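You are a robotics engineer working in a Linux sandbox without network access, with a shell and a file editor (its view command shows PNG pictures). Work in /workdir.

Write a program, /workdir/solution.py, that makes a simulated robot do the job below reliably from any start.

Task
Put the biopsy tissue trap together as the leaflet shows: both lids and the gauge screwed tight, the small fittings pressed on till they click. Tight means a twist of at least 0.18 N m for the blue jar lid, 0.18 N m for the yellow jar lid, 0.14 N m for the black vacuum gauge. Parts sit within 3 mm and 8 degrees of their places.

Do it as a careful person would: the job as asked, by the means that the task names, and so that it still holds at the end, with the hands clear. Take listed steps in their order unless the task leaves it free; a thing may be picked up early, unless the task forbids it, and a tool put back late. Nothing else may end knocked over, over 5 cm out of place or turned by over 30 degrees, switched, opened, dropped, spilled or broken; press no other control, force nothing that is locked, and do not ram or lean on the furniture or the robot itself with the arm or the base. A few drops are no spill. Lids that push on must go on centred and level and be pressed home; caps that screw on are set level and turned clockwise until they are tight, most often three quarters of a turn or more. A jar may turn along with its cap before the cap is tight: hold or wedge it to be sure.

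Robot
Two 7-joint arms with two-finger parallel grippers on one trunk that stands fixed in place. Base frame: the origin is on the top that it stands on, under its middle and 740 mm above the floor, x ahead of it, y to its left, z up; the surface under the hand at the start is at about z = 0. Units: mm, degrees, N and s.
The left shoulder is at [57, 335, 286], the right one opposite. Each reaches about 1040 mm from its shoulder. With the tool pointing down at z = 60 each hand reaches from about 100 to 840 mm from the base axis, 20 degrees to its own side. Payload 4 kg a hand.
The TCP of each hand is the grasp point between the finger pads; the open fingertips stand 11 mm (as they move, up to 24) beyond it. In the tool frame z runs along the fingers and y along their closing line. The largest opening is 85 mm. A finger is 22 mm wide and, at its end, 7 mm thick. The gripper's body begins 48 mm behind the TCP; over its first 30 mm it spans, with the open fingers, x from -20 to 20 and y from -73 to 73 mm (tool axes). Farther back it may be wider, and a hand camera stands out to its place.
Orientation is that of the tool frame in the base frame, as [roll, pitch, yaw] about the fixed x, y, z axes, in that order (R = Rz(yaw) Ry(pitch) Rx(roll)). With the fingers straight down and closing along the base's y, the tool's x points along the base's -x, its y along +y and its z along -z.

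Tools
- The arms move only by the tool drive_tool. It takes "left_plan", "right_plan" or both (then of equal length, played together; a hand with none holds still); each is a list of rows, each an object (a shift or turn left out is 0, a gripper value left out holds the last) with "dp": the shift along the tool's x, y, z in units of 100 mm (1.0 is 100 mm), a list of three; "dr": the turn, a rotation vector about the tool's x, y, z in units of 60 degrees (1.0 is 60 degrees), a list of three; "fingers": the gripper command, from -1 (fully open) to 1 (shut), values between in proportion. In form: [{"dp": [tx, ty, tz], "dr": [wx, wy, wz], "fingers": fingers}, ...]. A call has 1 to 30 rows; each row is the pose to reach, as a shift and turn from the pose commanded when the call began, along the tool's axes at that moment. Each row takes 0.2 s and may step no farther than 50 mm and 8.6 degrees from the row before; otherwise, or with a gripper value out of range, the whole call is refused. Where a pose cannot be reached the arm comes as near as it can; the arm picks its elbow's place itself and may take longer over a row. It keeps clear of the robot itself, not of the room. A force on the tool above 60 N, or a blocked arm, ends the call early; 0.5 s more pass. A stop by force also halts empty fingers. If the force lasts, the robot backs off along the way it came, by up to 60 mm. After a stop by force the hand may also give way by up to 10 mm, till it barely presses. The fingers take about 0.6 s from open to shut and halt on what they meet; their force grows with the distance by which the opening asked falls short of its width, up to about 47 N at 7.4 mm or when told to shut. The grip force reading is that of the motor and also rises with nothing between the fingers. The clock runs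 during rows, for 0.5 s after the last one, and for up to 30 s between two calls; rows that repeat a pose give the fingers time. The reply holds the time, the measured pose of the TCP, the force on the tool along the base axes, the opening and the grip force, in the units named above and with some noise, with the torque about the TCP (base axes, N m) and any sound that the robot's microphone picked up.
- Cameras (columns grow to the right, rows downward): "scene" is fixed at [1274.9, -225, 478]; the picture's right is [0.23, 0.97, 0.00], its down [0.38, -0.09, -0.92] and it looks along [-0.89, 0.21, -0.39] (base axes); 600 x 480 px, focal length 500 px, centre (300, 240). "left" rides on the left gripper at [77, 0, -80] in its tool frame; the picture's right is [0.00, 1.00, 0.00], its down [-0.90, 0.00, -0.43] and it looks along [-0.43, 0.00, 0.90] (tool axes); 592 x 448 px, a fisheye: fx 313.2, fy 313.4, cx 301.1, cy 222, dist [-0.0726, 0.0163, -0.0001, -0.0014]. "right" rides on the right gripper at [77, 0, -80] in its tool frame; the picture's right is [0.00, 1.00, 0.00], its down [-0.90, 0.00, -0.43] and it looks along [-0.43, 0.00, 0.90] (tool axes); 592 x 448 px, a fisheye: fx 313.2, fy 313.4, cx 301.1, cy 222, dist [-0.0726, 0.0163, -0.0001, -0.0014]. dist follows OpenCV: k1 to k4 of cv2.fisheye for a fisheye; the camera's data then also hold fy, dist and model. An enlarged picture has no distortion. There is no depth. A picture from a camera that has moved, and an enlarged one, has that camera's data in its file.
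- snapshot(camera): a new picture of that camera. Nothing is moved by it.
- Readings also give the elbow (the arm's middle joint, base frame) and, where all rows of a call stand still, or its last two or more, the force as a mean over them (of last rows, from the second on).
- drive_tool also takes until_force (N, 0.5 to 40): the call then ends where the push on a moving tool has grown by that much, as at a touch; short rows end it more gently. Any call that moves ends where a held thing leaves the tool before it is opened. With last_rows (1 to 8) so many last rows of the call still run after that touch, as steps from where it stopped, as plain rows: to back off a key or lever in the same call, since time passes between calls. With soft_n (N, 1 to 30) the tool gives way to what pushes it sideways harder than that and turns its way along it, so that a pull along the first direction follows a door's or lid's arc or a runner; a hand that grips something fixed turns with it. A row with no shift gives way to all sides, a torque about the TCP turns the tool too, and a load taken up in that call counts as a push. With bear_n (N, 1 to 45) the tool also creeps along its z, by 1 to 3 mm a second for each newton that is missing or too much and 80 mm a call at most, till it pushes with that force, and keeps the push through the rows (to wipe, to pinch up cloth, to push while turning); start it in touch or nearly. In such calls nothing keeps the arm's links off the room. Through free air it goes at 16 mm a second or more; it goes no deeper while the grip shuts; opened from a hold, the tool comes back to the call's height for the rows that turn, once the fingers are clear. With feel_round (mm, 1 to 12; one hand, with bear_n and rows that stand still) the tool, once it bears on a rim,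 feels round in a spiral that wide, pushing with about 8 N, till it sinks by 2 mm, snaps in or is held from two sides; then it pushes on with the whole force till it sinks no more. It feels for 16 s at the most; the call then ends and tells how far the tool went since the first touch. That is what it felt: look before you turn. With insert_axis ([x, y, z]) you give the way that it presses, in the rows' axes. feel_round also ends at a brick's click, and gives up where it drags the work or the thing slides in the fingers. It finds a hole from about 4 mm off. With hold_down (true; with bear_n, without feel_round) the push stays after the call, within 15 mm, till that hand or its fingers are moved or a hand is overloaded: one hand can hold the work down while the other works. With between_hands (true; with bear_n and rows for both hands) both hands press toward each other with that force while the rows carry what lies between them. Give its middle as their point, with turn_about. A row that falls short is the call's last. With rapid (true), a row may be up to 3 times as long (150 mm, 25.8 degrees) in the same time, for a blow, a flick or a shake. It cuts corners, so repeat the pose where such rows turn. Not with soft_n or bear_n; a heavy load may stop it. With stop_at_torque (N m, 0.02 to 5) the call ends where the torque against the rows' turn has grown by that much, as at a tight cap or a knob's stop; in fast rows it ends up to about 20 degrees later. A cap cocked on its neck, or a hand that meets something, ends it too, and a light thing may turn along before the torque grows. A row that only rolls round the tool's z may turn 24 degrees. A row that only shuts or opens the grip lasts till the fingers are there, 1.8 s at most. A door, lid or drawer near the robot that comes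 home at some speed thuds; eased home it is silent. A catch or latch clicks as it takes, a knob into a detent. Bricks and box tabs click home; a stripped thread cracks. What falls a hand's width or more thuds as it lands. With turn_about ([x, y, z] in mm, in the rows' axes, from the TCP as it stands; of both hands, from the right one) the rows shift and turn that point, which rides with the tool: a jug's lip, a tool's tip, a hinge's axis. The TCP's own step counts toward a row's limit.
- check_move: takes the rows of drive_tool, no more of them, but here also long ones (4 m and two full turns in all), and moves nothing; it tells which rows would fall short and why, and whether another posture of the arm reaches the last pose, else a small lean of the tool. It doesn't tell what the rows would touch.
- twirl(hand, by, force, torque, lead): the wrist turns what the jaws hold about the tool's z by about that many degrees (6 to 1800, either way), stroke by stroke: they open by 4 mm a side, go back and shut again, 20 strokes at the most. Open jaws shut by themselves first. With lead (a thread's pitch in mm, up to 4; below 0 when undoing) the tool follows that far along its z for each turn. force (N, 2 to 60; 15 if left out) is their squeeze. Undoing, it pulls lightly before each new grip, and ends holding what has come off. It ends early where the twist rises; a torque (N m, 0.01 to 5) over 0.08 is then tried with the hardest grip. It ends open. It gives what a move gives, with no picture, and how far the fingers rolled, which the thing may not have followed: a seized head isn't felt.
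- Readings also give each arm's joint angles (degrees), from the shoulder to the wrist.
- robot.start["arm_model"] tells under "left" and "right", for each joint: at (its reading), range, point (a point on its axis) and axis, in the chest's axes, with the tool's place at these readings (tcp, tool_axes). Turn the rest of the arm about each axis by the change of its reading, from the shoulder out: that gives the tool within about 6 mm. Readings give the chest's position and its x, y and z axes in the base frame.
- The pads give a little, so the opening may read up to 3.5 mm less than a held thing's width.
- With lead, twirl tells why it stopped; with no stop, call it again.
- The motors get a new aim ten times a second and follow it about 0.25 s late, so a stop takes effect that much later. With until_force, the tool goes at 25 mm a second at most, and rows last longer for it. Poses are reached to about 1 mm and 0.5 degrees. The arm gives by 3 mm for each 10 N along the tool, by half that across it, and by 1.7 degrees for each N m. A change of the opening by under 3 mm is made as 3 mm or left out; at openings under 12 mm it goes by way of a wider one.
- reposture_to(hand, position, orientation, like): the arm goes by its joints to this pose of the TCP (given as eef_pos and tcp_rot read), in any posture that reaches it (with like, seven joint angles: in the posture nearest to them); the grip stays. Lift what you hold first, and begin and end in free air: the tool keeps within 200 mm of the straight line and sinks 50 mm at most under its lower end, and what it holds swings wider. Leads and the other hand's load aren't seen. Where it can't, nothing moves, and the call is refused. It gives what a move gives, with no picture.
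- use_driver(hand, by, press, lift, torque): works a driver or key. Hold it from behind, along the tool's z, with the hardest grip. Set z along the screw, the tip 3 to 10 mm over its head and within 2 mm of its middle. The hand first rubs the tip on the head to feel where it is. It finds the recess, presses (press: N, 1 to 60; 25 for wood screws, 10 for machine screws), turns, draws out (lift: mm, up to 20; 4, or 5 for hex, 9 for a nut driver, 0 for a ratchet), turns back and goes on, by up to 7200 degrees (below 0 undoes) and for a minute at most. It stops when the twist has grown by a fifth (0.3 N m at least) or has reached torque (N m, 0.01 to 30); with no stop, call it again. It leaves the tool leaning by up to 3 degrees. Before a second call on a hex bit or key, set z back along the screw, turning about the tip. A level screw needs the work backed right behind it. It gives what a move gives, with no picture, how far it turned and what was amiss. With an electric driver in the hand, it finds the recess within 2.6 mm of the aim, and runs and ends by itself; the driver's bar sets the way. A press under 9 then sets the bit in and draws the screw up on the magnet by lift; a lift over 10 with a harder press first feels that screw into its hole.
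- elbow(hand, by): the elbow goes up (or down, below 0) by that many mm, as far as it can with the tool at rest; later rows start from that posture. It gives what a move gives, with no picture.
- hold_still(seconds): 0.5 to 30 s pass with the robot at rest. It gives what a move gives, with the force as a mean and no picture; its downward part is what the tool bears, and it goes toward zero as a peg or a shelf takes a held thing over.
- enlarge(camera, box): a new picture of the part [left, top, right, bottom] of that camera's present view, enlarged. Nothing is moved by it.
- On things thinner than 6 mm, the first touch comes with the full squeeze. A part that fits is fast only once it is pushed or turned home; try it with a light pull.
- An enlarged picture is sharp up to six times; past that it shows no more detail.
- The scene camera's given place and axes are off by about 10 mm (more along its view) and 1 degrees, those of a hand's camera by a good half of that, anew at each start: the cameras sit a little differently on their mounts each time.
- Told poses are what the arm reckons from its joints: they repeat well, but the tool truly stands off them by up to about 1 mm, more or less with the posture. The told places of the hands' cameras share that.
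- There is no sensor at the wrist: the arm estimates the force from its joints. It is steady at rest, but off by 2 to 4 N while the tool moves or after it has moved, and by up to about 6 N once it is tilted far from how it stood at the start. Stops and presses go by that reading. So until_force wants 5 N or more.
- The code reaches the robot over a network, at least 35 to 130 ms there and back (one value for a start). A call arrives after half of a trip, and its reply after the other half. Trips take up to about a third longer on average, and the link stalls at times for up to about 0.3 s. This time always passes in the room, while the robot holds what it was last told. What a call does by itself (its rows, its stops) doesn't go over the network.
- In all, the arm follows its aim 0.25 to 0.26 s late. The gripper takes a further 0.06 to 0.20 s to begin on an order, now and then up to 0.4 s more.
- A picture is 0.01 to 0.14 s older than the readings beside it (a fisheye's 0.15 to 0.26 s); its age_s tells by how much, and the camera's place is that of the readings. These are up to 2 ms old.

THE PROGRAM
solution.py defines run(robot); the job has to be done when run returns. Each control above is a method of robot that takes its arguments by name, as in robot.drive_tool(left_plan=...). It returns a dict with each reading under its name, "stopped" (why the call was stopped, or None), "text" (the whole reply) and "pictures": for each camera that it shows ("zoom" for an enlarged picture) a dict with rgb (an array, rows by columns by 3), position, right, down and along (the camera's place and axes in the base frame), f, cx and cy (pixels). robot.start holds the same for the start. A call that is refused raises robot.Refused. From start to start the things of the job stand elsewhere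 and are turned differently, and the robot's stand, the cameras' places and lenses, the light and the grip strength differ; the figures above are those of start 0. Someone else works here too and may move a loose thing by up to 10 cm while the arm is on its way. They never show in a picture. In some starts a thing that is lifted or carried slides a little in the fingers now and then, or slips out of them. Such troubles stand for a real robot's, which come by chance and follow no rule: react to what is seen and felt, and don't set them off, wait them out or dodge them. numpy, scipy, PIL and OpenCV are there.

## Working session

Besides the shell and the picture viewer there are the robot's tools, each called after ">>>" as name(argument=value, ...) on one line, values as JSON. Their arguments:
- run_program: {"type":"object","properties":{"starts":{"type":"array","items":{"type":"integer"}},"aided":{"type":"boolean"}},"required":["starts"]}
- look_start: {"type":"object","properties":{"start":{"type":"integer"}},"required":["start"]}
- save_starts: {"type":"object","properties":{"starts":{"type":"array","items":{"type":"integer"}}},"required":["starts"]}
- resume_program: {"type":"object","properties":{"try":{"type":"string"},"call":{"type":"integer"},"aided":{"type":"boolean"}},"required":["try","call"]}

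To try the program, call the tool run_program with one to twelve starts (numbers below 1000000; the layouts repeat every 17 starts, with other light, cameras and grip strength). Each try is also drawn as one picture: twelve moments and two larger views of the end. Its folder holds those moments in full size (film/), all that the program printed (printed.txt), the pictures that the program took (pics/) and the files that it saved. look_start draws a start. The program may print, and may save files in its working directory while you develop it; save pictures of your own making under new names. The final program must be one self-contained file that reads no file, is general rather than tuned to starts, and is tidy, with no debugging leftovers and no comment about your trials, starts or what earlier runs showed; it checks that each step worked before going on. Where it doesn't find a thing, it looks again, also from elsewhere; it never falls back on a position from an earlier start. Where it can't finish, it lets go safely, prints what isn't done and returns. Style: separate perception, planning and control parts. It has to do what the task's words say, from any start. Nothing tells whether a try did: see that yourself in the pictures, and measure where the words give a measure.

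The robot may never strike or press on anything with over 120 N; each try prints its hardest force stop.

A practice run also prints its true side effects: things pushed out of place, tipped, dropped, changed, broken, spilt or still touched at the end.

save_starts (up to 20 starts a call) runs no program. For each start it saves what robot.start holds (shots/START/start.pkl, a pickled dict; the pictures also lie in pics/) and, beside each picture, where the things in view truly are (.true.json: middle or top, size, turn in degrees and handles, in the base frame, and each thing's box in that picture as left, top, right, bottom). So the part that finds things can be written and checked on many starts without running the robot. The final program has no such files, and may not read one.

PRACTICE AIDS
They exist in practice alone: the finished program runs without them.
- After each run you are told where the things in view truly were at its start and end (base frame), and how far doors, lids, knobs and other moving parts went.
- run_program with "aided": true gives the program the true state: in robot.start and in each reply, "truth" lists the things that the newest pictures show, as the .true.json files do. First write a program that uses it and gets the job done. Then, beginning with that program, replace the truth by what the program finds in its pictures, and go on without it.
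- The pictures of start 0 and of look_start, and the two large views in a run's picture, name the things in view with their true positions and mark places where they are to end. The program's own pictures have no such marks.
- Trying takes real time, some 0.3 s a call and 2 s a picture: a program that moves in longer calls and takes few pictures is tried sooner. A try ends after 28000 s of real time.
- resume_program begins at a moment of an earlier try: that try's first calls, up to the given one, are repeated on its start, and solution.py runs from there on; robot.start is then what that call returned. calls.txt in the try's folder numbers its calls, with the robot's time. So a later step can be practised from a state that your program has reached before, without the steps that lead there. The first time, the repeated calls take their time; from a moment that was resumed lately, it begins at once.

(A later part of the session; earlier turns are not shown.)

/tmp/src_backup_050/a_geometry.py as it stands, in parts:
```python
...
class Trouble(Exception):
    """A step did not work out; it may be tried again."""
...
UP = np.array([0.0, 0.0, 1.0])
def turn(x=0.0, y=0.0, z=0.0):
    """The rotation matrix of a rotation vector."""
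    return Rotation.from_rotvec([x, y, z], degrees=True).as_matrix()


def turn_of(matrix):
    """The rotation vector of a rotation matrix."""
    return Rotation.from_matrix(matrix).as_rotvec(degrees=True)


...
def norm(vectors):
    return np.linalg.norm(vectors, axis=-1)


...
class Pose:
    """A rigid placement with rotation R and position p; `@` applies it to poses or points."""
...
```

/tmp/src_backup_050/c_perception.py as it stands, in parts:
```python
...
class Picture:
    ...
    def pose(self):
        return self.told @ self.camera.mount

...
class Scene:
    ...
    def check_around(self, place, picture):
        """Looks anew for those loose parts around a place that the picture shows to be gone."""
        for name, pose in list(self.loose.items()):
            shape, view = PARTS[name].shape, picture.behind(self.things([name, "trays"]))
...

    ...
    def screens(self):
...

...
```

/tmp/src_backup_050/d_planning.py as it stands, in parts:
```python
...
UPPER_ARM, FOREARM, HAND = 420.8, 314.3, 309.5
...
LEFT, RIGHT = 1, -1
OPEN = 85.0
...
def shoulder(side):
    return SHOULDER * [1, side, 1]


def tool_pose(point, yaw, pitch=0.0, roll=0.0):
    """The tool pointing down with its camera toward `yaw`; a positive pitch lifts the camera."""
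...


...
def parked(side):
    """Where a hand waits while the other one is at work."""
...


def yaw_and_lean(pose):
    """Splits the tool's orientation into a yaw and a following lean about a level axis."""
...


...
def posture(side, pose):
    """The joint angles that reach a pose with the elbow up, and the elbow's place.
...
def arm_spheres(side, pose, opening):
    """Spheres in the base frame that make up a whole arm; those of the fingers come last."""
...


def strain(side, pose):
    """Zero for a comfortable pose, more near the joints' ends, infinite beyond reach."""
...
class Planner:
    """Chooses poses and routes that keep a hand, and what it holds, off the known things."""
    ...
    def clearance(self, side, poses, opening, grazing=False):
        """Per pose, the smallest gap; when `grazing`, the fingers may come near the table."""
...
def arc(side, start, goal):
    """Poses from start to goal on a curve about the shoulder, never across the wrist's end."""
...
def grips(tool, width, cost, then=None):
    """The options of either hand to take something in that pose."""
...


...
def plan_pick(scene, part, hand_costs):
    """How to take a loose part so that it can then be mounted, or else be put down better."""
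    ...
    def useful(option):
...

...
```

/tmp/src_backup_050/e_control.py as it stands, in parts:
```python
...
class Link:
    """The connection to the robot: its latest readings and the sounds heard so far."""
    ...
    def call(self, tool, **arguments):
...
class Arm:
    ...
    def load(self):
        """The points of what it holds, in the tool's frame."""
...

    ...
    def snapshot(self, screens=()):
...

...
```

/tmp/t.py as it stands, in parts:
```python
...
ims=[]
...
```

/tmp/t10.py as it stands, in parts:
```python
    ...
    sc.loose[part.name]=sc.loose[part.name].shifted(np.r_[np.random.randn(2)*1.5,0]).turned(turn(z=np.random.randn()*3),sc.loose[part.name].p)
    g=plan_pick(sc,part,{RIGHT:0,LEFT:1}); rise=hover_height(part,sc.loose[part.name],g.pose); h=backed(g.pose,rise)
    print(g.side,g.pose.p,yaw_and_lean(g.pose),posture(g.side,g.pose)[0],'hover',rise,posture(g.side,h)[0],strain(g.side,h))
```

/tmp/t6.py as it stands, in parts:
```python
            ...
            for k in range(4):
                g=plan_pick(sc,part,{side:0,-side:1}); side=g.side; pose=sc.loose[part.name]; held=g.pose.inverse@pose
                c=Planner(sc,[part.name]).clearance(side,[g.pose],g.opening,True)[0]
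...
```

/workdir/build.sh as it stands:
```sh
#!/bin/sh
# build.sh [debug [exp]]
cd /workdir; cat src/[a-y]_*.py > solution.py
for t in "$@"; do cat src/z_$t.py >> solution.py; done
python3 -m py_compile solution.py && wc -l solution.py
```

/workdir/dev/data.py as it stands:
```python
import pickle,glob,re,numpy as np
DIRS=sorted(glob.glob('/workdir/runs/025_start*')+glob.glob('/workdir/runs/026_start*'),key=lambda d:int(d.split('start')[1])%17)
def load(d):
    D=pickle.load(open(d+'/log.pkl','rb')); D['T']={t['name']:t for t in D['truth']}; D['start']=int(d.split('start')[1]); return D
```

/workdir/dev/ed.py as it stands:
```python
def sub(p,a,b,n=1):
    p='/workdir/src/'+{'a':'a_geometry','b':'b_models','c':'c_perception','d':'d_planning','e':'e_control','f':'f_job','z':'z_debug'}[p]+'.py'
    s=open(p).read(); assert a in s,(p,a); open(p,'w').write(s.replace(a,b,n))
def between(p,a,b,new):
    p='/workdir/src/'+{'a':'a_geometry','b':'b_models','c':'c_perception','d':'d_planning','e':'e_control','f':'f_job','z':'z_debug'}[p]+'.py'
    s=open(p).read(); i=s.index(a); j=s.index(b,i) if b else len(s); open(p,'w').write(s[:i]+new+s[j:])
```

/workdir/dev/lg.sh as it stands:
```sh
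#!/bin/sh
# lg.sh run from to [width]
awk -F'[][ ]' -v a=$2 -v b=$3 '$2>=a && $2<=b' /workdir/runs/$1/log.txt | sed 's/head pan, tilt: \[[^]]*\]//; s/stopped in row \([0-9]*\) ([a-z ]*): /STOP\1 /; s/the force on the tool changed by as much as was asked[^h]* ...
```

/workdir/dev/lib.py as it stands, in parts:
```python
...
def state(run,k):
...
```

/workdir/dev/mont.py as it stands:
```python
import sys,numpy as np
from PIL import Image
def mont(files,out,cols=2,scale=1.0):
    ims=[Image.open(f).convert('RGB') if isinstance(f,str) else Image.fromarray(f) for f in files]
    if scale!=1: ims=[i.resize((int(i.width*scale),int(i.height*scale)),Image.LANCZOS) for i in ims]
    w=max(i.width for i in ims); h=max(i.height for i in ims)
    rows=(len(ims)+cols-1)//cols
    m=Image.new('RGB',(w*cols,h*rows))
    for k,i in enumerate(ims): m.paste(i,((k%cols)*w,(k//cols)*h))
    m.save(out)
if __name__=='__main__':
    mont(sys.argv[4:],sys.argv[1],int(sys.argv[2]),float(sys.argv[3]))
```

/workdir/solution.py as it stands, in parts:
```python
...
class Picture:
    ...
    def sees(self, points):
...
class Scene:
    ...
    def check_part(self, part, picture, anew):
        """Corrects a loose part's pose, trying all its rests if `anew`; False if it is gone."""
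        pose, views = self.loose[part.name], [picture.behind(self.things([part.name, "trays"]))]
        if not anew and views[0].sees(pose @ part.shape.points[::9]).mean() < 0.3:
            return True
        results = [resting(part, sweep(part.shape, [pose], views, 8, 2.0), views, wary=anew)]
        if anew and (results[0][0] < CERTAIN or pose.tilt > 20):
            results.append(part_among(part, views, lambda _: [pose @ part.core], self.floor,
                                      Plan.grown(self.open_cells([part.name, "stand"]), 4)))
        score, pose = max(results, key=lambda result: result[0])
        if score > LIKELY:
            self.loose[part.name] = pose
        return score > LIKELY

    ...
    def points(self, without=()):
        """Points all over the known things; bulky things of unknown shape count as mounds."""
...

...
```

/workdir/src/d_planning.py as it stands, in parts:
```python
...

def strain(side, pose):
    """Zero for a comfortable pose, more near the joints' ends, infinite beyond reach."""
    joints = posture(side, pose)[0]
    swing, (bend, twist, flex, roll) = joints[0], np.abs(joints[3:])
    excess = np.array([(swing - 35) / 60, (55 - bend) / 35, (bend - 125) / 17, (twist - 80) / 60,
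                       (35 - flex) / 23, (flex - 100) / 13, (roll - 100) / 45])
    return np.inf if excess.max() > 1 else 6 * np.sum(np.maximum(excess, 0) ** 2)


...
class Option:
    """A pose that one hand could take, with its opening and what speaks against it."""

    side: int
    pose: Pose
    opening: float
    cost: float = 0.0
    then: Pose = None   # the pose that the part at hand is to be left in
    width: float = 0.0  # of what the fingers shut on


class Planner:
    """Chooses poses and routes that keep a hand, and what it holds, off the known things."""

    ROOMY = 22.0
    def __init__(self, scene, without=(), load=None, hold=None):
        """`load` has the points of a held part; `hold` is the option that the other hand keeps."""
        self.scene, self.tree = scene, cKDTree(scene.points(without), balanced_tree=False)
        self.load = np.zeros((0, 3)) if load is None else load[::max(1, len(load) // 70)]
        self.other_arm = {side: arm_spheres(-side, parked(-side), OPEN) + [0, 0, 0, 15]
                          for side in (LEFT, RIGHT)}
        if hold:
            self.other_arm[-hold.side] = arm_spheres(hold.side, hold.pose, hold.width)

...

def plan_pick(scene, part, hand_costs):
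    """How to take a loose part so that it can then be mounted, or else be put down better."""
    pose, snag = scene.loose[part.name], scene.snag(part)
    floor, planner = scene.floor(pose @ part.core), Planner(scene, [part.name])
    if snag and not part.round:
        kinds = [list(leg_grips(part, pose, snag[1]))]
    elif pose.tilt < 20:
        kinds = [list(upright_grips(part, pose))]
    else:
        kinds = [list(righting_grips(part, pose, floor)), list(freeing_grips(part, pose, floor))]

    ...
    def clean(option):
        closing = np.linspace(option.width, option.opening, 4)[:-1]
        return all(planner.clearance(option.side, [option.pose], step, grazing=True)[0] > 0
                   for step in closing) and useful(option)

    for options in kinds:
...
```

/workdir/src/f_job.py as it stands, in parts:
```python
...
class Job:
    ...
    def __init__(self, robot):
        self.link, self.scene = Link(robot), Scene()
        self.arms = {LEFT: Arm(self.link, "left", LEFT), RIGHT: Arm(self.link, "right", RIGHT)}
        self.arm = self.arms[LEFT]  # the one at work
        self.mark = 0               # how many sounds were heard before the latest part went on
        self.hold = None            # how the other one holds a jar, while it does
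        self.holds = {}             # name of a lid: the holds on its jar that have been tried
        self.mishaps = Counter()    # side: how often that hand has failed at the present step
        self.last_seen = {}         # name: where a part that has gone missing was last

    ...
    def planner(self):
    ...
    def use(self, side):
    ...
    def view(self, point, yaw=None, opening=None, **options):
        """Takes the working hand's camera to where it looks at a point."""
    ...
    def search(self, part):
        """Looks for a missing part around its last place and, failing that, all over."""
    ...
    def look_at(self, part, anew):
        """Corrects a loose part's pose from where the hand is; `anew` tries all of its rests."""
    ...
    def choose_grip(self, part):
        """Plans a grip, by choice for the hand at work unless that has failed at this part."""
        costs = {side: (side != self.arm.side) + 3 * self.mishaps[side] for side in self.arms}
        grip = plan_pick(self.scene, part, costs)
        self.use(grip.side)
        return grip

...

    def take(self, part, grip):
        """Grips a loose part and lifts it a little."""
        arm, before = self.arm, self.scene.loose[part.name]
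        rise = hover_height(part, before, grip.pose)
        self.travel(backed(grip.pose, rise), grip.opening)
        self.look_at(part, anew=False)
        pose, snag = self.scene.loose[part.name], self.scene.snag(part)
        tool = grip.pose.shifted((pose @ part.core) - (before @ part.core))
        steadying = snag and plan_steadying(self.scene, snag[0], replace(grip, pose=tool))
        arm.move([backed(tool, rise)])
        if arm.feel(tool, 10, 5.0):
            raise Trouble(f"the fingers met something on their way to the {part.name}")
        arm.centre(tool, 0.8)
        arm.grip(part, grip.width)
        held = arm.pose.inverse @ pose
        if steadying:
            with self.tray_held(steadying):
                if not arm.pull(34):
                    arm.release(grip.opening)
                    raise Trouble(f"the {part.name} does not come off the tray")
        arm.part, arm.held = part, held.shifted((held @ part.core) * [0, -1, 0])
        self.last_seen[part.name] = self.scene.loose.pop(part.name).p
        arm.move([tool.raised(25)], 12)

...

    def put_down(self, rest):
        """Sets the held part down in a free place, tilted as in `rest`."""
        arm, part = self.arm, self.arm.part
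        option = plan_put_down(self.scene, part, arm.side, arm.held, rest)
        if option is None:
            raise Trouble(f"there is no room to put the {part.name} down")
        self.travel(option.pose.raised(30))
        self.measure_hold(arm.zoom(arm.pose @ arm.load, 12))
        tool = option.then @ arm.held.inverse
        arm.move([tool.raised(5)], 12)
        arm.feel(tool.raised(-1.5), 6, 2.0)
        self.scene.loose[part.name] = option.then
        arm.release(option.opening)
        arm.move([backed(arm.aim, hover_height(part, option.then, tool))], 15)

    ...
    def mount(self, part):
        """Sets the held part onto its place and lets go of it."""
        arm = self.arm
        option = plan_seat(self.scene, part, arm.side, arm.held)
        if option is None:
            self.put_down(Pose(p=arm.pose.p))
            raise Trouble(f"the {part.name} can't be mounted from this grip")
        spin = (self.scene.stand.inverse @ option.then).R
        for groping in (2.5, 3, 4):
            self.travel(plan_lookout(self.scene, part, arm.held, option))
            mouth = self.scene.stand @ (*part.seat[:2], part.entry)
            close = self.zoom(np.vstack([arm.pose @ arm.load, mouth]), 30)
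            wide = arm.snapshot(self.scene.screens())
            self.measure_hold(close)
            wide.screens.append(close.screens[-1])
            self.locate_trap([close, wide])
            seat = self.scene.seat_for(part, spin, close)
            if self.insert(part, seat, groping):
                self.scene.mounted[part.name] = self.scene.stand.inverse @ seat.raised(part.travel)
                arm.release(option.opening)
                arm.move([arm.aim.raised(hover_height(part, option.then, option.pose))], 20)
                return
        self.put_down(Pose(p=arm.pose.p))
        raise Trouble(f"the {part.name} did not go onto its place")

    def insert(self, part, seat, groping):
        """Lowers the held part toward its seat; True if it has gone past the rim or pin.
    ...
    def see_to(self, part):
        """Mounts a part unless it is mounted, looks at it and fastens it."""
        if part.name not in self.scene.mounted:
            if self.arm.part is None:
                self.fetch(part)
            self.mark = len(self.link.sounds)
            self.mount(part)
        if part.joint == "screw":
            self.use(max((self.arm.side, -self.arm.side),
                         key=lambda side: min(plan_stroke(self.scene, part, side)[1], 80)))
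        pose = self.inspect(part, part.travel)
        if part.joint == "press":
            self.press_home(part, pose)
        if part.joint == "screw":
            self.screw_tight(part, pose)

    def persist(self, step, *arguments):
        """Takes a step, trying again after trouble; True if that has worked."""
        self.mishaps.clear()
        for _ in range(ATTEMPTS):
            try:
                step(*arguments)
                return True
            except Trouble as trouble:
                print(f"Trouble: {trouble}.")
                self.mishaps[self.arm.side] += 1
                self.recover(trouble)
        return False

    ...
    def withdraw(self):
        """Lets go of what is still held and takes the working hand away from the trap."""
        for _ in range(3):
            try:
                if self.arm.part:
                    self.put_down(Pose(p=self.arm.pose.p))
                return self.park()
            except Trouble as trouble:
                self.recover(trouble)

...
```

```bash
cd /workdir; cat > src/z_exp.py <<'EOF'
import pickle
def run(robot):
    link = Link(robot); link.readings.update(robot.hold_still(seconds=0.5))
    def pose_of(n):
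        return Pose(Rotation.from_euler("xyz", link.readings[n + "_tcp_rot"], degrees=True).as_matrix(), link.readings[n + "_eef_pos"])
    def rows(a, poses):
        return [{"dp": ((a.inverse @ q).p / 100).tolist(), "dr": (turn_of((a.inverse @ q).R) / 60).tolist()} for q in poses]
    a = pose_of("right"); b = tool_pose((364, 208, 200), 100)
    n = 8; ch = turn_of(a.R.T @ b.R)
    link.call("drive_tool", right_plan=rows(a, [Pose(a.R @ turn(*ch * k / n), a.p + (b.p - a.p) * k / n) for k in range(1, n + 1)]))
    a = pose_of("right"); rng = np.random.default_rng(1); out = []
    while len(out) < 350:
        p = np.array([rng.uniform(60, 380), rng.uniform(100, 400), rng.uniform(30, 200)])
        g = tool_pose(p, rng.uniform(0, 200), rng.uniform(-45, 45))
        w = g.p - HAND * g.axis
        if not np.isfinite(strain(RIGHT, g)) or not 70 < norm((w - shoulder(LEFT))[:2]) < 200: continue
        path = arc(RIGHT, a, g)[1:][-30:]
        try: t = robot.check_move(right_plan=rows(a, path))["text"]
        except robot.Refused as e: t = "REFUSED " + str(e)
        out.append((g.R, g.p, len(path), t))
    pickle.dump(out, open("probe.pkl", "wb"))
    for o in out[:6]: print(o[1].round(), o[2], o[3][:300].replace("\n", " | "))
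EOF
./build.sh exp
```

```text
2462 solution.py
```

>>> resume_program(try="051_start226", call=491)

```text
start 226: the program ran to its end; ended at 897 s after 352 calls; force stops 0; side effects: none; picture: runs/053_start226/film.png
truly, at the start (base frame, mm): trap stand middle [490.0, 30.0, 16.0], turned 43.0 degrees; collecting jar middle [578.0, -256.0, 39.0], turned 135.0 degrees; overflow jar middle [508.0, -185.0, 32.0], turned 135.0 degrees; green tissue basket middle [641.0, -194.0, 42.0], turned 135.0 degrees; white float cage middle [570.0, -123.0, 35.0], turned 135.0 degrees; orange float middle [265.0, 95.0, 18.0], turned 133.0 degrees; grey link pipe middle [291.0, 331.0, 23.0], turned -19.0 degrees; blue jar lid middle [706.0, -129.0, 20.0], turned 135.0 degrees; yellow jar lid middle [646.0, -78.0, 20.0], turned -170.0 degrees; purple check valve middle [169.0, 182.0, 13.0], turned -88.0 degrees; white air filter middle [319.0, 245.0, 22.0], turned 146.0 degrees; silver hose barb middle [357.0, 202.0, 20.0], turned 133.0 degrees; black vacuum gauge middle [306.0, 154.0, 17.0], turned 133.0 degrees; red regulator knob middle [119.0, 136.0, 9.0], turned 58.0 degrees; brass silencer middle [212.0, 255.0, 13.0], turned -112.0 degrees; trap leaflet middle [258.0, -203.0, 133.0], turned 129.0 degrees
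truly, at the end (base frame, mm): trap stand middle [490.0, 30.0, 16.0], turned 44.0 degrees; collecting jar middle [439.0, 23.0, 41.0], turned 126.0 degrees; overflow jar middle [499.0, 82.0, 34.0], turned 108.0 degrees; green tissue basket middle [439.0, 24.0, 48.0], turned -166.0 degrees; white float cage middle [499.0, 82.0, 41.0], turned -133.0 degrees; grey link pipe middle [290.0, 331.0, 23.0], turned -19.0 degrees; blue jar lid middle [439.0, 23.0, 84.0], turned 57.0 degrees; yellow jar lid middle [499.0, 82.0, 70.0], turned 72.0 degrees; purple check valve middle [439.0, 23.0, 107.0], turned 73.0 degrees; white air filter middle [317.0, 242.0, 22.0], turned -125.0 degrees; silver hose barb middle [357.0, 202.0, 20.0], turned 133.0 degrees; black vacuum gauge middle [306.0, 154.0, 17.0], turned 133.0 degrees; red regulator knob middle [119.0, 136.0, 9.0], turned 58.0 degrees; brass silencer middle [211.0, 256.0, 13.0], turned -177.0 degrees; trap fittings tray middle [294.0, 211.0, 6.0], turned 133.0 degrees; trap leaflet middle [258.0, -203.0, 133.0], turned 129.0 degrees
[224. 385.  55.] 11 right hand would fall short: row 10, 11 (row 10: the arm would meet the other arm; short by 11.0 mm and 3.0 degrees; no clear posture reaches the last pose from here; it does with the tool turned by [8.0, 12.0, 3.0] degrees about the base axes)
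[301. 261.  86.] 6 every row is in reach
[292. 262.  77.] 10 every row is in reach
[265. 356. 131.] 8 every row is in reach
[223. 253. 158.] 10 every row is in reach
[279. 336.  63.] 9 right hand would fall short: row 8, 9 (row 8: the arm would meet the other arm; short by 6.0 mm and 2.0 degrees; no clear posture reaches the last pose from here; it does with the tool turned by [12.0, 7.0, 5.0] degrees about the base axes)
```

```bash
cd /workdir; cat > /tmp/t11.py <<'EOF'
import sys,os,re; sys.path.insert(0,'/workdir/dev')
from lib import *
out=pickle.load(open('/workdir/runs/053_start226/probe.pkl','rb'))
sc,d=state('050_start107',8); sc.loose={}; sc.mounted={}; sc.trays=[]
P=Planner(sc); P.ROOMY=80
rows=[]
for R,p,n,t in out:
    g=Pose(R,p); k='ok' if 'every row' in t else 'other' if 'other arm' in t else re.search(r'\(row \d+: ([^;]*)',t).group(1)[:30] if '(row' in t else t[:30]
    S=arm_spheres(RIGHT,g,56); col=np.linspace(shoulder(LEFT)*[1,1,0],shoulder(LEFT),8); up=np.linspace(shoulder(LEFT),posture(LEFT,parked(LEFT))[1],12)
    gap=lambda Q:(cdist(S[:,:3],Q).min(1)-S[:,3]).min()
    O=P.other_arm[RIGHT]; old=min((cdist(S[:,:3],O[:,:3])-O[:,3]-S[:,3:]).min(),gap(np.r_[col,[shoulder(LEFT)+44*UP]])-47)
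    rows.append((min(gap(col),gap(up)),gap(col),gap(up),old,k))
rows.sort()
import collections
for name,i in(('axis gap',0),('present model',3)):
  print(name)
  for lo in range(-30,130,10):
    c=collections.Counter(r[4] for r in rows if lo<=r[i]<lo+10)
    if c: print(' ',lo,dict(c))
print([tuple(np.round(r[:4])) for r in rows if r[4]=='other'][-12:])
g=tool_pose((297.9,253.7,131),145.5,-32.2);S=arm_spheres(RIGHT,g,56); print(gap(col),gap(up))
print(posture(LEFT,parked(LEFT)))
EOF
python3 /tmp/t11.py
```

```text
axis gap
  -20 {'other': 5, "the arm would meet the robot's": 1}
  -10 {"the arm would meet the robot's": 1, 'other': 8}
  0 {"the arm would meet the robot's": 9, 'other': 8}
  10 {"the arm would meet the robot's": 15, 'other': 11}
  20 {"the arm would meet the robot's": 6, 'other': 13, 'ok': 1}
  30 {'other': 18, "the arm would meet the robot's": 8}
  40 {"the arm would meet the robot's": 6, 'ok': 12, 'other': 11}
  50 {"the arm would meet the robot's": 3, 'other': 7, 'ok': 21}
  60 {'ok': 26, 'other': 2}
  70 {'ok': 26}
  80 {'ok': 32}
  90 {'ok': 23}
  100 {'ok': 22}
  110 {'ok': 19}
  120 {'ok': 16}
present model
  -30 {'other': 16, "the arm would meet the robot's": 10, 'ok': 1}
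  -20 {'other': 18, "the arm would meet the robot's": 7, 'ok': 6}
  -10 {'other': 11, "the arm would meet the robot's": 8, 'ok': 12}
  0 {'ok': 22, 'other': 4, "the arm would meet the robot's": 3}
  10 {'ok': 33, 'other': 3}
  20 {'ok': 44}
  30 {'ok': 23}
  40 {'ok': 24}
  50 {'ok': 20}
  60 {'ok': 15}
  70 {'ok': 12}
  80 {'ok': 4}
  90 {'ok': 1}
[(np.float64(49.0), np.float64(49.0), np.float64(49.0), np.float64(2.0)), (np.float64(50.0), np.float64(50.0), np.float64(50.0), np.float64(2.0)), (np.float64(50.0), np.float64(51.0), np.float64(50.0), np.float64(-1.0)), (np.float64(50.0), np.float64(96.0), np.float64(50.0), np.float64(-11.0)), (np.float64(52.0), np.float64(52.0), np.float64(53.0), np.float64(-12.0)), (np.float64(52.0), np.float64(52.0), np.float64(52.0), np.float64(5.0)), (np.float64(53.0), np.float64(57.0), np.float64(53.0), np.float64(0.0)), (np.float64(57.0), np.float64(57.0), np.float64(60.0), np.float64(-3.0)), (np.float64(59.0), np.float64(59.0), np.float64(59.0), np.float64(12.0)), (np.float64(60.0), np.float64(96.0), np.float64(60.0), np.float64(-2.0)), (np.float64(62.0), np.float64(62.0), np.float64(62.0), np.float64(15.0)), (np.float64(63.0), np.float64(63.0), np.float64(63.0), np.float64(14.0))]
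90.53661245757667 63.39679009088009
(array([-15.99,  -8.13,   0.  , 101.73,  -2.82,  76.8 ,  16.4 ]), array([  2.77, 313.6 , 702.37]))
```

```bash
cd /workdir; python3 - <<'EOF'
import sys; sys.path.insert(0,'/workdir/dev')
from ed import *
sub('d','''def strain(side, pose):''','''def parked_spheres(side):
    """Spheres around a parked arm and its column, with the margin that the robot itself keeps."""
    column = np.linspace([*shoulder(side)[:2], 0, 50], [*shoulder(side) + 100 * UP, 50], 11)
    return np.r_[column, arm_spheres(side, parked(side), OPEN)] + [0, 0, 0, 16]


def strain(side, pose):''')
sub('d','''        self.other_arm = {side: arm_spheres(-side, parked(-side), OPEN) + [0, 0, 0, 15]
                          for side in (LEFT, RIGHT)}
''','''        self.other_arm = {side: parked_spheres(-side) for side in (LEFT, RIGHT)}
''')
sub('d','''    width: float = 0.0  # of what the fingers shut on
''','''    width: float = 0.0  # of what the fingers shut on

    def resembles(self, other):
        step = self.pose.inverse @ other.pose
        return self.side == other.side and norm(step.p) < 25 and norm(turn_of(step.R)) < 18
''')
sub('d','''def plan_pick(scene, part, hand_costs):
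    """How to take a loose part so that it can then be mounted, or else be put down better."""
''','''def plan_pick(scene, part, hand_costs, shunned):
    """How to take a loose part so that it can then be mounted, or else be put down better.

    A grip like one of those `shunned` is the last resort.
    """
''')
sub('d','''        return all(planner.clearance(option.side, [option.pose], step, grazing=True)[0] > 0
                   for step in closing) and useful(option)
''','''        return (not any(map(option.resembles, shunned))
                and all(planner.clearance(option.side, [option.pose], step, grazing=True)[0] > 0
                        for step in closing) and useful(option))
''')
sub('f','''        self.last_seen = {} ''','''        self.grips = []             # the grips that have been chosen so far
        self.shunned = []           # those of them that were chosen before the latest trouble
        self.last_seen = {} ''')
between('f','''        grip = plan_pick(self.scene, part, costs)''','''    def take(self, part, grip):''','''        grip = plan_pick(self.scene, part, costs, self.shunned)
        self.grips.append(grip)
        self.use(grip.side)
        return grip

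    def size_up(self, part):
        """Has a close look at a loose part and its neighbours; gives the grip for it."""
        if part.name not in self.scene.loose:
            self.search(part)
        grip = self.choose_grip(part)
        self.view(self.scene.loose[part.name] @ part.core, yaw_and_lean(grip.pose)[0], grip.opening)
        self.look_at(part, anew=True)
        self.scene.check_around(self.scene.loose[part.name].p,
                                self.arm.snapshot(self.scene.screens()))
        return self.choose_grip(part)

    def fetch(self, part):
        """Takes a part upright into a hand; one that has toppled is stood up first."""
        for _ in range(4):
            if self.arm.part is None:
                self.take(part, self.size_up(part))
            if self.grips[-1].then is None:
                return
            self.put_down()
        raise Trouble(f"the {part.name} does not stay upright")

''')
sub('f','''    def put_down(self, rest):
        """Sets the held part down in a free place, tilted as in `rest`."""
        arm, part = self.arm, self.arm.part
''','''    def put_down(self):
        """Sets the held part down in a free place: as its grip was meant for, or else upright."""
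        arm, part = self.arm, self.arm.part
        rest = self.grips[-1].then or Pose(p=arm.pose.p)
''')
sub('f','self.put_down(Pose(p=arm.pose.p))','self.put_down()',2)
sub('f','self.put_down(Pose(p=self.arm.pose.p))','self.put_down()')
sub('f','''            if self.arm.part is None:
                self.fetch(part)
            self.mark''','''            self.fetch(part)
            self.mark''')
sub('f','''        self.mishaps.clear()
''','''        self.mishaps, self.grips, self.shunned = Counter(), [], []
''')
sub('f','''                self.mishaps[self.arm.side] += 1
''','''                self.mishaps[self.arm.side] += 1
                self.shunned = list(self.grips)
''')
sub('f','the grips that have been chosen so far','the grips that have been chosen in the present step')
EOF
awk 'length>100' src/[a-f]_*.py; grep -n "put_down(" src/f_job.py; ./build.sh; sed -i 's/plan_pick(sc,part,{side:0,-side:1})/plan_pick(sc,part,{side:0,-side:1},[])/' /tmp/t6.py; sed -i 's/{RIGHT:0,LEFT:1})/{RIGHT:0,LEFT:1},[])/' /tmp/t10.py; python3 /tmp/t10.py | tail -6; python3 /tmp/t11.py | sed -n '/present/,$p' | head -8; ls dev/scenes; dev/lg.sh 050_start111 418 440 150 | grep -v "^\[[0-9 ]*\]     "; ls runs/050_start111/o04[234]*
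```

```text
188:            self.put_down()
242:    def put_down(self):
246:        option = plan_put_down(self.scene, part, arm.side, arm.held, rest)
283:            self.put_down()
300:        self.put_down()
557:                    self.put_down()
2460 solution.py
-1 [323.14 242.71  37.5 ] (np.float64(142.66963863245815), array([ 7.28,  9.54, -0.  ])) [ 59.5   57.65   0.    65.26 -14.34  56.49  91.05] hover 41.318476269542245 [ 59.11  54.43   0.    63.93 -13.67  60.98  90.15] 0.9686280036611137
-1 [321.58 247.    37.5 ] (np.float64(142.6414900754516), array([ 7.28,  9.54, -0.  ])) [ 59.83  58.01   0.    64.4  -14.26  56.89  90.56] hover 41.31847626954223 [ 59.43  54.81   0.    63.07 -13.6   61.37  89.67] 0.9950861665487034
-1 [321.63 251.35  37.5 ] (np.float64(-39.43269599784473), array([ 7.62,  9.27, -0.  ])) [ 60.06  58.2    0.    63.95 -14.21  56.66 -91.77] hover 41.31847626954223 [ 59.67  54.99   0.    62.67 -13.56  61.11 -92.65] 1.0139460052314748
-1 [321.51 250.05  37.5 ] (np.float64(-38.07365553436511), array([ 7.4 ,  9.45, -0.  ])) [ 59.99  58.25   0.    63.86 -14.21  57.01 -90.39] hover 41.31847626954223 [ 59.59  55.05   0.    62.54 -13.56  61.47 -91.26] 1.0080059940631831
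-1 [322.17 253.33  37.5 ] (np.float64(137.27362555428294), array([ 8.14,  8.82, -0.  ])) [ 60.17  57.99   0.    64.45 -14.21  55.68  84.95] hover 41.31847626954224 [ 59.78  54.73   0.    63.24 -13.54  60.09  84.07] 1.0235690016311465
-1 [321.45 252.54  37.5 ] (np.float64(-41.00862672678786), array([ 7.87,  9.06, -0.  ])) [ 60.16  58.1    0.    64.19 -14.21  56.18 -93.38] hover 41.318476269542245 [ 59.76  54.86   0.    62.95 -13.56  60.61 -94.26] 1.022161065196966
present model
  -30 {'other': 11, "the arm would meet the robot's": 9, 'ok': 6}
  -20 {'ok': 23, 'other': 9, "the arm would meet the robot's": 3}
  -10 {'ok': 26, 'other': 3}
  0 {'ok': 37}
  10 {'ok': 27}
  20 {'ok': 31}
  30 {'ok': 22}
scene0.pkl
scene18.pkl
scene2.pkl
scene20.pkl
scene21.pkl
scene22.pkl
scene23.pkl
scene24.pkl
scene25.pkl
scene26.pkl
scene27.pkl
scene28.pkl
scene29.pkl
scene30.pkl
scene31.pkl
scene51.pkl
scene52.pkl
scene53.pkl
scene54.pkl
scene55.pkl
scene56.pkl
scene57.pkl
scene58.pkl
[419 802] check_stand True 0.86 [436.   16.5  -0.2] yaw 72.0 moved [0.1 1.4 0.1]
[419 802] mounted yellow lid 0.87 [0.3 1.2 0.8] err [ 0.4 -0.7 -0.3] tilt 0.1/0
[419 802] ===== check valve real 1949
[421 807] check_part check valve True 0.68 moved [0.7 2.1 0. ] err [-0.1 -0.2 -0. ] tilt 90.0/90
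[422 807] take check valve left yaw 5 lean 41 op 38 then 0
[424 812] check_part check valve False 0.05 moved [0. 0. 0.] err [-0.1 -0.2 -0. ] tilt 90.0/90
[424 812] TROUBLE the check valve is not in its place
[436 824] read_part check valve [207.4 211.5  13. ] [207.2 211.4  13. ] err [-0.4 -0.2 -0. ] tilt 90.0/90
runs/050_start111/o0421_look_check_valve.jpg
runs/050_start111/o0424_look_check_valve.jpg
runs/050_start111/o0442_look_check_valve.jpg
runs/050_start111/o0445_look_check_valve.jpg
```

```bash
cd /workdir; python3 -c "
import cv2,numpy as np
I=[cv2.resize(cv2.imread('runs/050_start111/'+f),(440,440)) for f in ('o0421_look_check_valve.jpg','o0424_look_check_valve.jpg','o0445_look_check_valve.jpg')]
cv2.imwrite('/tmp/m.png',np.hstack(I))"; (timeout 570 python3 /tmp/t6.py 0 > /tmp/t6a.txt 2>&1 &  timeout 570 python3 /tmp/t6.py 1 > /tmp/t6b.txt 2>&1; wait); cut -c1-330 /tmp/t6a.txt /tmp/t6b.txt
```

```text
0 jar:R0 look28,45 | jar:R0 look28,30 | bask:R0 look28,45 | cage:R0 look28,30 | floa:R0 look28,15 | lid:R0 look28,45 stroke270/270 | lid:R0 look42,30 stroke270/270 | valv:R14c6>90>R38>0>R0 look42,0 | filt:R0E>90>R38>0>R0 look42,0 | pipe:R0 look28,29 | gaug:R0 look42,0 stroke105/105 | barb:R0 look42,0 | knob:R0 look28,15 | sile:R
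2 jar:L0 | jar:L0 | bask:L0 | cage:L0 | floa:L0 | lid:L10 stroke270/270 | lid:L0 stroke270/270 | valv:L38>0>L0 | filt:L30>0>L0 | pipe:L14 | gaug:L0 stroke95/25 | barb:L0 | knob:L0 | sile:L0>96>L41>0>L0 10s
21 jar:R0 | jar:R0 | bask:R0 | cage:R0 | floa:R0 | lid:R0 stroke270/270 | lid:R0 stroke270/270 | valv:L35/13c5>0>R0 | filt:R0E>90>R38>0>R0 | pipe:L11 | gaug:R0 stroke80/105 | barb:R0 | knob:R10 | sile:R32/8c3>0>R0 10s
23 jar:R0 | jar:R0 | bask:R0 | cage:R0 | floa:R0 | lid:R0 stroke270/270 | lid:R0 stroke270/270 | valv:R41>0>R0 | filt:R0>90>R35>0>R0 | pipe:L10 | gaug:R0 stroke105/105 | barb:R0 | knob:R0 | sile:R0>96>R38>0>R0 11s
25 jar:R0 | jar:R0 | bask:R0 | cage:R0 | floa:R0 | lid:R0 stroke270/270 | lid:R10c4 stroke270/270 | valv:R0E/8c2>90>R32>0>R0 | filt:R0 | pipe:R11 | gaug:R0 stroke60/35 | barb:R0 | knob:R0 | sile:R0>96>R41>0>R0 13s
27 jar:R0 | jar:R0 | bask:R0 | cage:R0 | floa:R0 | lid:R0 stroke270/270 | lid:R0 stroke270/270 | valv:L32/8c4>0>L0 | filt:R12>90>R32>0>R0 | pipe:L11 | gaug:R0 stroke105/105 | barb:R0 | knob:R10c4 | sile:R0>96>R41>0>R0 11s
29 jar:R0 | jar:R0 | bask:R0 | cage:R0 | floa:R0 | lid:R0 stroke270/270 | lid:R0 stroke270/270 | valv:R0>90>R41>0>R0 | filt:R0>90>R32>0>R0 | pipe:R0 | gaug:R0 stroke100/105 | barb:R0 | knob:R0c4 | sile:L12E>96>L44>0>L0 12s
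31 jar:R0 | jar:R0 | bask:R0 | cage:R0 | floa:R0 | lid:R0 stroke270/270 | lid:R0 stroke270/270 | valv:L38>0>L0 | filt:R0>90>R32>0>R0 | pipe:L10 | gaug:R0 stroke105/95 | barb:R0 | knob:R0 | sile:L41>0>L0 10s
18 jar:R0 | jar:R0 | bask:R0 | cage:R0 | floa:R0 | lid:R0 stroke270/270 | lid:R0 stroke270/270 | valv:R0Ec5>90>R41>0>R0 | filt:R0>90>R32>0>R0 | pipe:R0 | gaug:R0 stroke100/105 | barb:R0 | knob:R0 | sile:R0/13>90>R41>0>R0 11s
20 jar:R0 | jar:R0 | bask:R0 | cage:R0 | floa:R0 | lid:R0 stroke270/270 | lid:R10c4 stroke270/270 | valv:L44>0>R0 | filt:L32/8c3>0>R0 | pipe:L11 | gaug:R0 stroke85/30 | barb:R0 | knob:R0c2 | sile:L44>0>L0 11s
22 jar:R0 | jar:R0 | bask:R0 | cage:R0 | floa:R0 | lid:R0 stroke270/270 | lid:R0 stroke270/270 | valv:L35/8c4>0>L0 | filt:L12>90>L38>0>R0 | pipe:R10 | gaug:R0 stroke105/105 | barb:R0 | knob:R0 | sile:R14c5>96>R41>0>R0 11s
24 jar:R0 | jar:R0 | bask:R0 | cage:R0 | floa:R0 | lid:R0 stroke270/270 | lid:R0 stroke270/270 | valv:R0E>90>R35>0>R0 | filt:R0>90>R44>0>R0 | pipe:R15 | gaug:R0 stroke25/105 | barb:R0 | knob:R0 | sile:L41>0>L0 11s
26 jar:R0 | jar:R0 | bask:R0 | cage:R0 | floa:R0 | lid:R0 stroke270/270 | lid:R0c6 stroke270/270 | valv:R38>0>R0 | filt:R38>0>R0 | pipe:R1 | gaug:R0 stroke100/105 | barb:R0 | knob:R20/8c3 | sile:R0>96>R38>0>R0 10s
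28 jar:R0 | jar:R0 | bask:R0 | cage:R0 | floa:R0 | lid:R0 stroke270/270 | lid:R0 stroke270/270 | valv:R24E/8>90>R38>0>R0 | filt:R41c5>0>R0 | pipe:R1 | gaug:R0 stroke100/100 | barb:R0 | knob:R0 | sile:R14>96>R41>0>R0 11s
30 jar:R0 | jar:R0 | bask:R0 | cage:R0 | floa:R0 | lid:R0 stroke270/270 | lid:R0 stroke270/270 | valv:R14c5>90>R38>0>R0 | filt:R0 | pipe:R10 | gaug:R0 stroke105/105 | barb:R0 | knob:R0 | sile:L41>0>L0 11s
```

View /tmp/m.png

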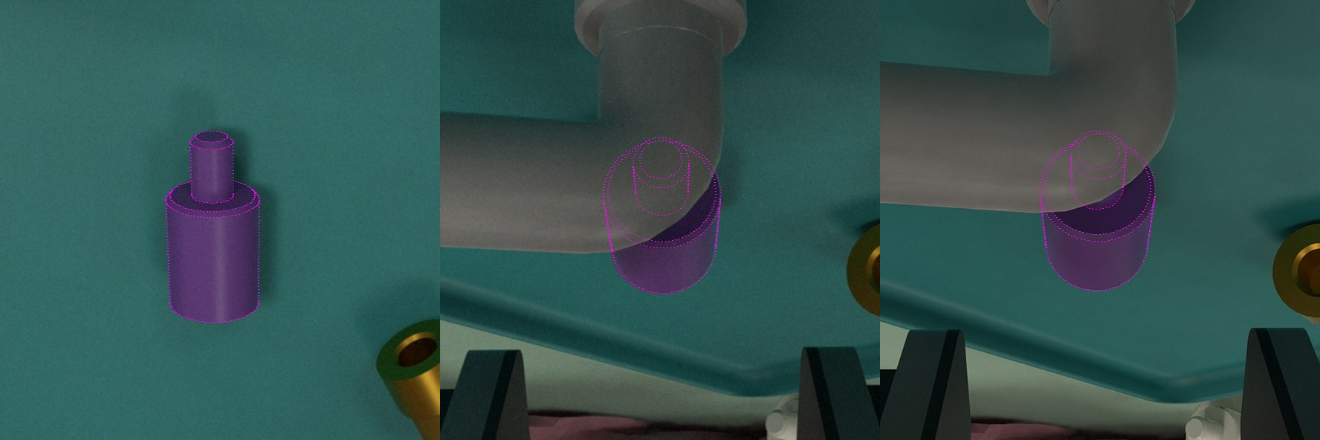

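```bash
cd /workdir; python3 - <<'EOF'
import sys; sys.path.insert(0,'/workdir/dev')
from ed import *
sub('c','''        if not anew and views[0].sees(pose @ part.shape.points[::9]).mean() < 0.3:''','''        if not anew and views[0].sees(pose @ part.shape.points[::9]).mean() < 0.5:''')
EOF
./build.sh; awk 'length>100' solution.py; python3 -c "import solution"; tail -5 solution.py; diff /tmp/solution_051.py solution.py; cp solution.py /tmp/solution_054.py
```

```text
2460 solution.py


def run(robot):
    undone = Job(robot).run()
    print(f"Not done: {', '.join(undone)}." if undone else "The trap is put together.")
982c982
<         if not anew and views[0].sees(pose @ part.shape.points[::9]).mean() < 0.3:
---
>         if not anew and views[0].sees(pose @ part.shape.points[::9]).mean() < 0.5:
1187a1188,1193
> def parked_spheres(side):
>     """Spheres around a parked arm and its column, with the margin that the robot itself keeps."""
>     column = np.linspace([*shoulder(side)[:2], 0, 50], [*shoulder(side) + 100 * UP, 50], 11)
>     return np.r_[column, arm_spheres(side, parked(side), OPEN)] + [0, 0, 0, 16]
> 
> 
1216a1223,1226
>     def resembles(self, other):
>         step = self.pose.inverse @ other.pose
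>         return self.side == other.side and norm(step.p) < 25 and norm(turn_of(step.R)) < 18
> 
1227,1228c1237
<         self.other_arm = {side: arm_spheres(-side, parked(-side), OPEN) + [0, 0, 0, 15]
<                           for side in (LEFT, RIGHT)}
---
>         self.other_arm = {side: parked_spheres(-side) for side in (LEFT, RIGHT)}
1459,1460c1468,1472
< def plan_pick(scene, part, hand_costs):
<     """How to take a loose part so that it can then be mounted, or else be put down better."""
---
> def plan_pick(scene, part, hand_costs, shunned):
>     """How to take a loose part so that it can then be mounted, or else be put down better.
> 
>     A grip like one of those `shunned` is the last resort.
>     """
1480,1481c1492,1494
<         return all(planner.clearance(option.side, [option.pose], step, grazing=True)[0] > 0
<                    for step in closing) and useful(option)
---
>         return (not any(map(option.resembles, shunned))
>                 and all(planner.clearance(option.side, [option.pose], step, grazing=True)[0] > 0
>                         for step in closing) and useful(option))
1898a1912,1913
>         self.grips = []             # the grips that have been chosen in the present step
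>         self.shunned = []           # those of them that were chosen before the latest trouble
2033c2048,2049
<         grip = plan_pick(self.scene, part, costs)
---
>         grip = plan_pick(self.scene, part, costs, self.shunned)
>         self.grips.append(grip)
2036a2053,2063
>     def size_up(self, part):
>         """Has a close look at a loose part and its neighbours; gives the grip for it."""
>         if part.name not in self.scene.loose:
>             self.search(part)
>         grip = self.choose_grip(part)
>         self.view(self.scene.loose[part.name] @ part.core, yaw_and_lean(grip.pose)[0], grip.opening)
>         self.look_at(part, anew=True)
>         self.scene.check_around(self.scene.loose[part.name].p,
>                                 self.arm.snapshot(self.scene.screens()))
>         return self.choose_grip(part)
> 
2040,2050c2067,2069
<             if part.name not in self.scene.loose:
<                 self.search(part)
<             grip = self.choose_grip(part)
<             self.view(self.scene.loose[part.name] @ part.core, yaw_and_lean(grip.pose)[0],
<                       grip.opening)
<             self.look_at(part, anew=True)
<             self.scene.check_around(self.scene.loose[part.name].p,
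<                                     self.arm.snapshot(self.scene.screens()))
<             grip = self.choose_grip(part)
<             self.take(part, grip)
<             if grip.then is None:
---
>             if self.arm.part is None:
>                 self.take(part, self.size_up(part))
>             if self.grips[-1].then is None:
2052c2071
<             self.put_down(grip.then)
---
>             self.put_down()
2106,2107c2125,2126
<     def put_down(self, rest):
<         """Sets the held part down in a free place, tilted as in `rest`."""
---
>     def put_down(self):
>         """Sets the held part down in a free place: as its grip was meant for, or else upright."""
2108a2128
>         rest = self.grips[-1].then or Pose(p=arm.pose.p)
2146c2166
<             self.put_down(Pose(p=arm.pose.p))
---
>             self.put_down()
2163c2183
<         self.put_down(Pose(p=arm.pose.p))
---
>         self.put_down()
2366,2367c2386
<             if self.arm.part is None:
<                 self.fetch(part)
---
>             self.fetch(part)
2381c2400
<         self.mishaps.clear()
---
>         self.mishaps, self.grips, self.shunned = Counter(), [], []
2388a2408
>                 self.shunned = list(self.grips)
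2420c2440
<                     self.put_down(Pose(p=self.arm.pose.p))
---
>                     self.put_down()
```

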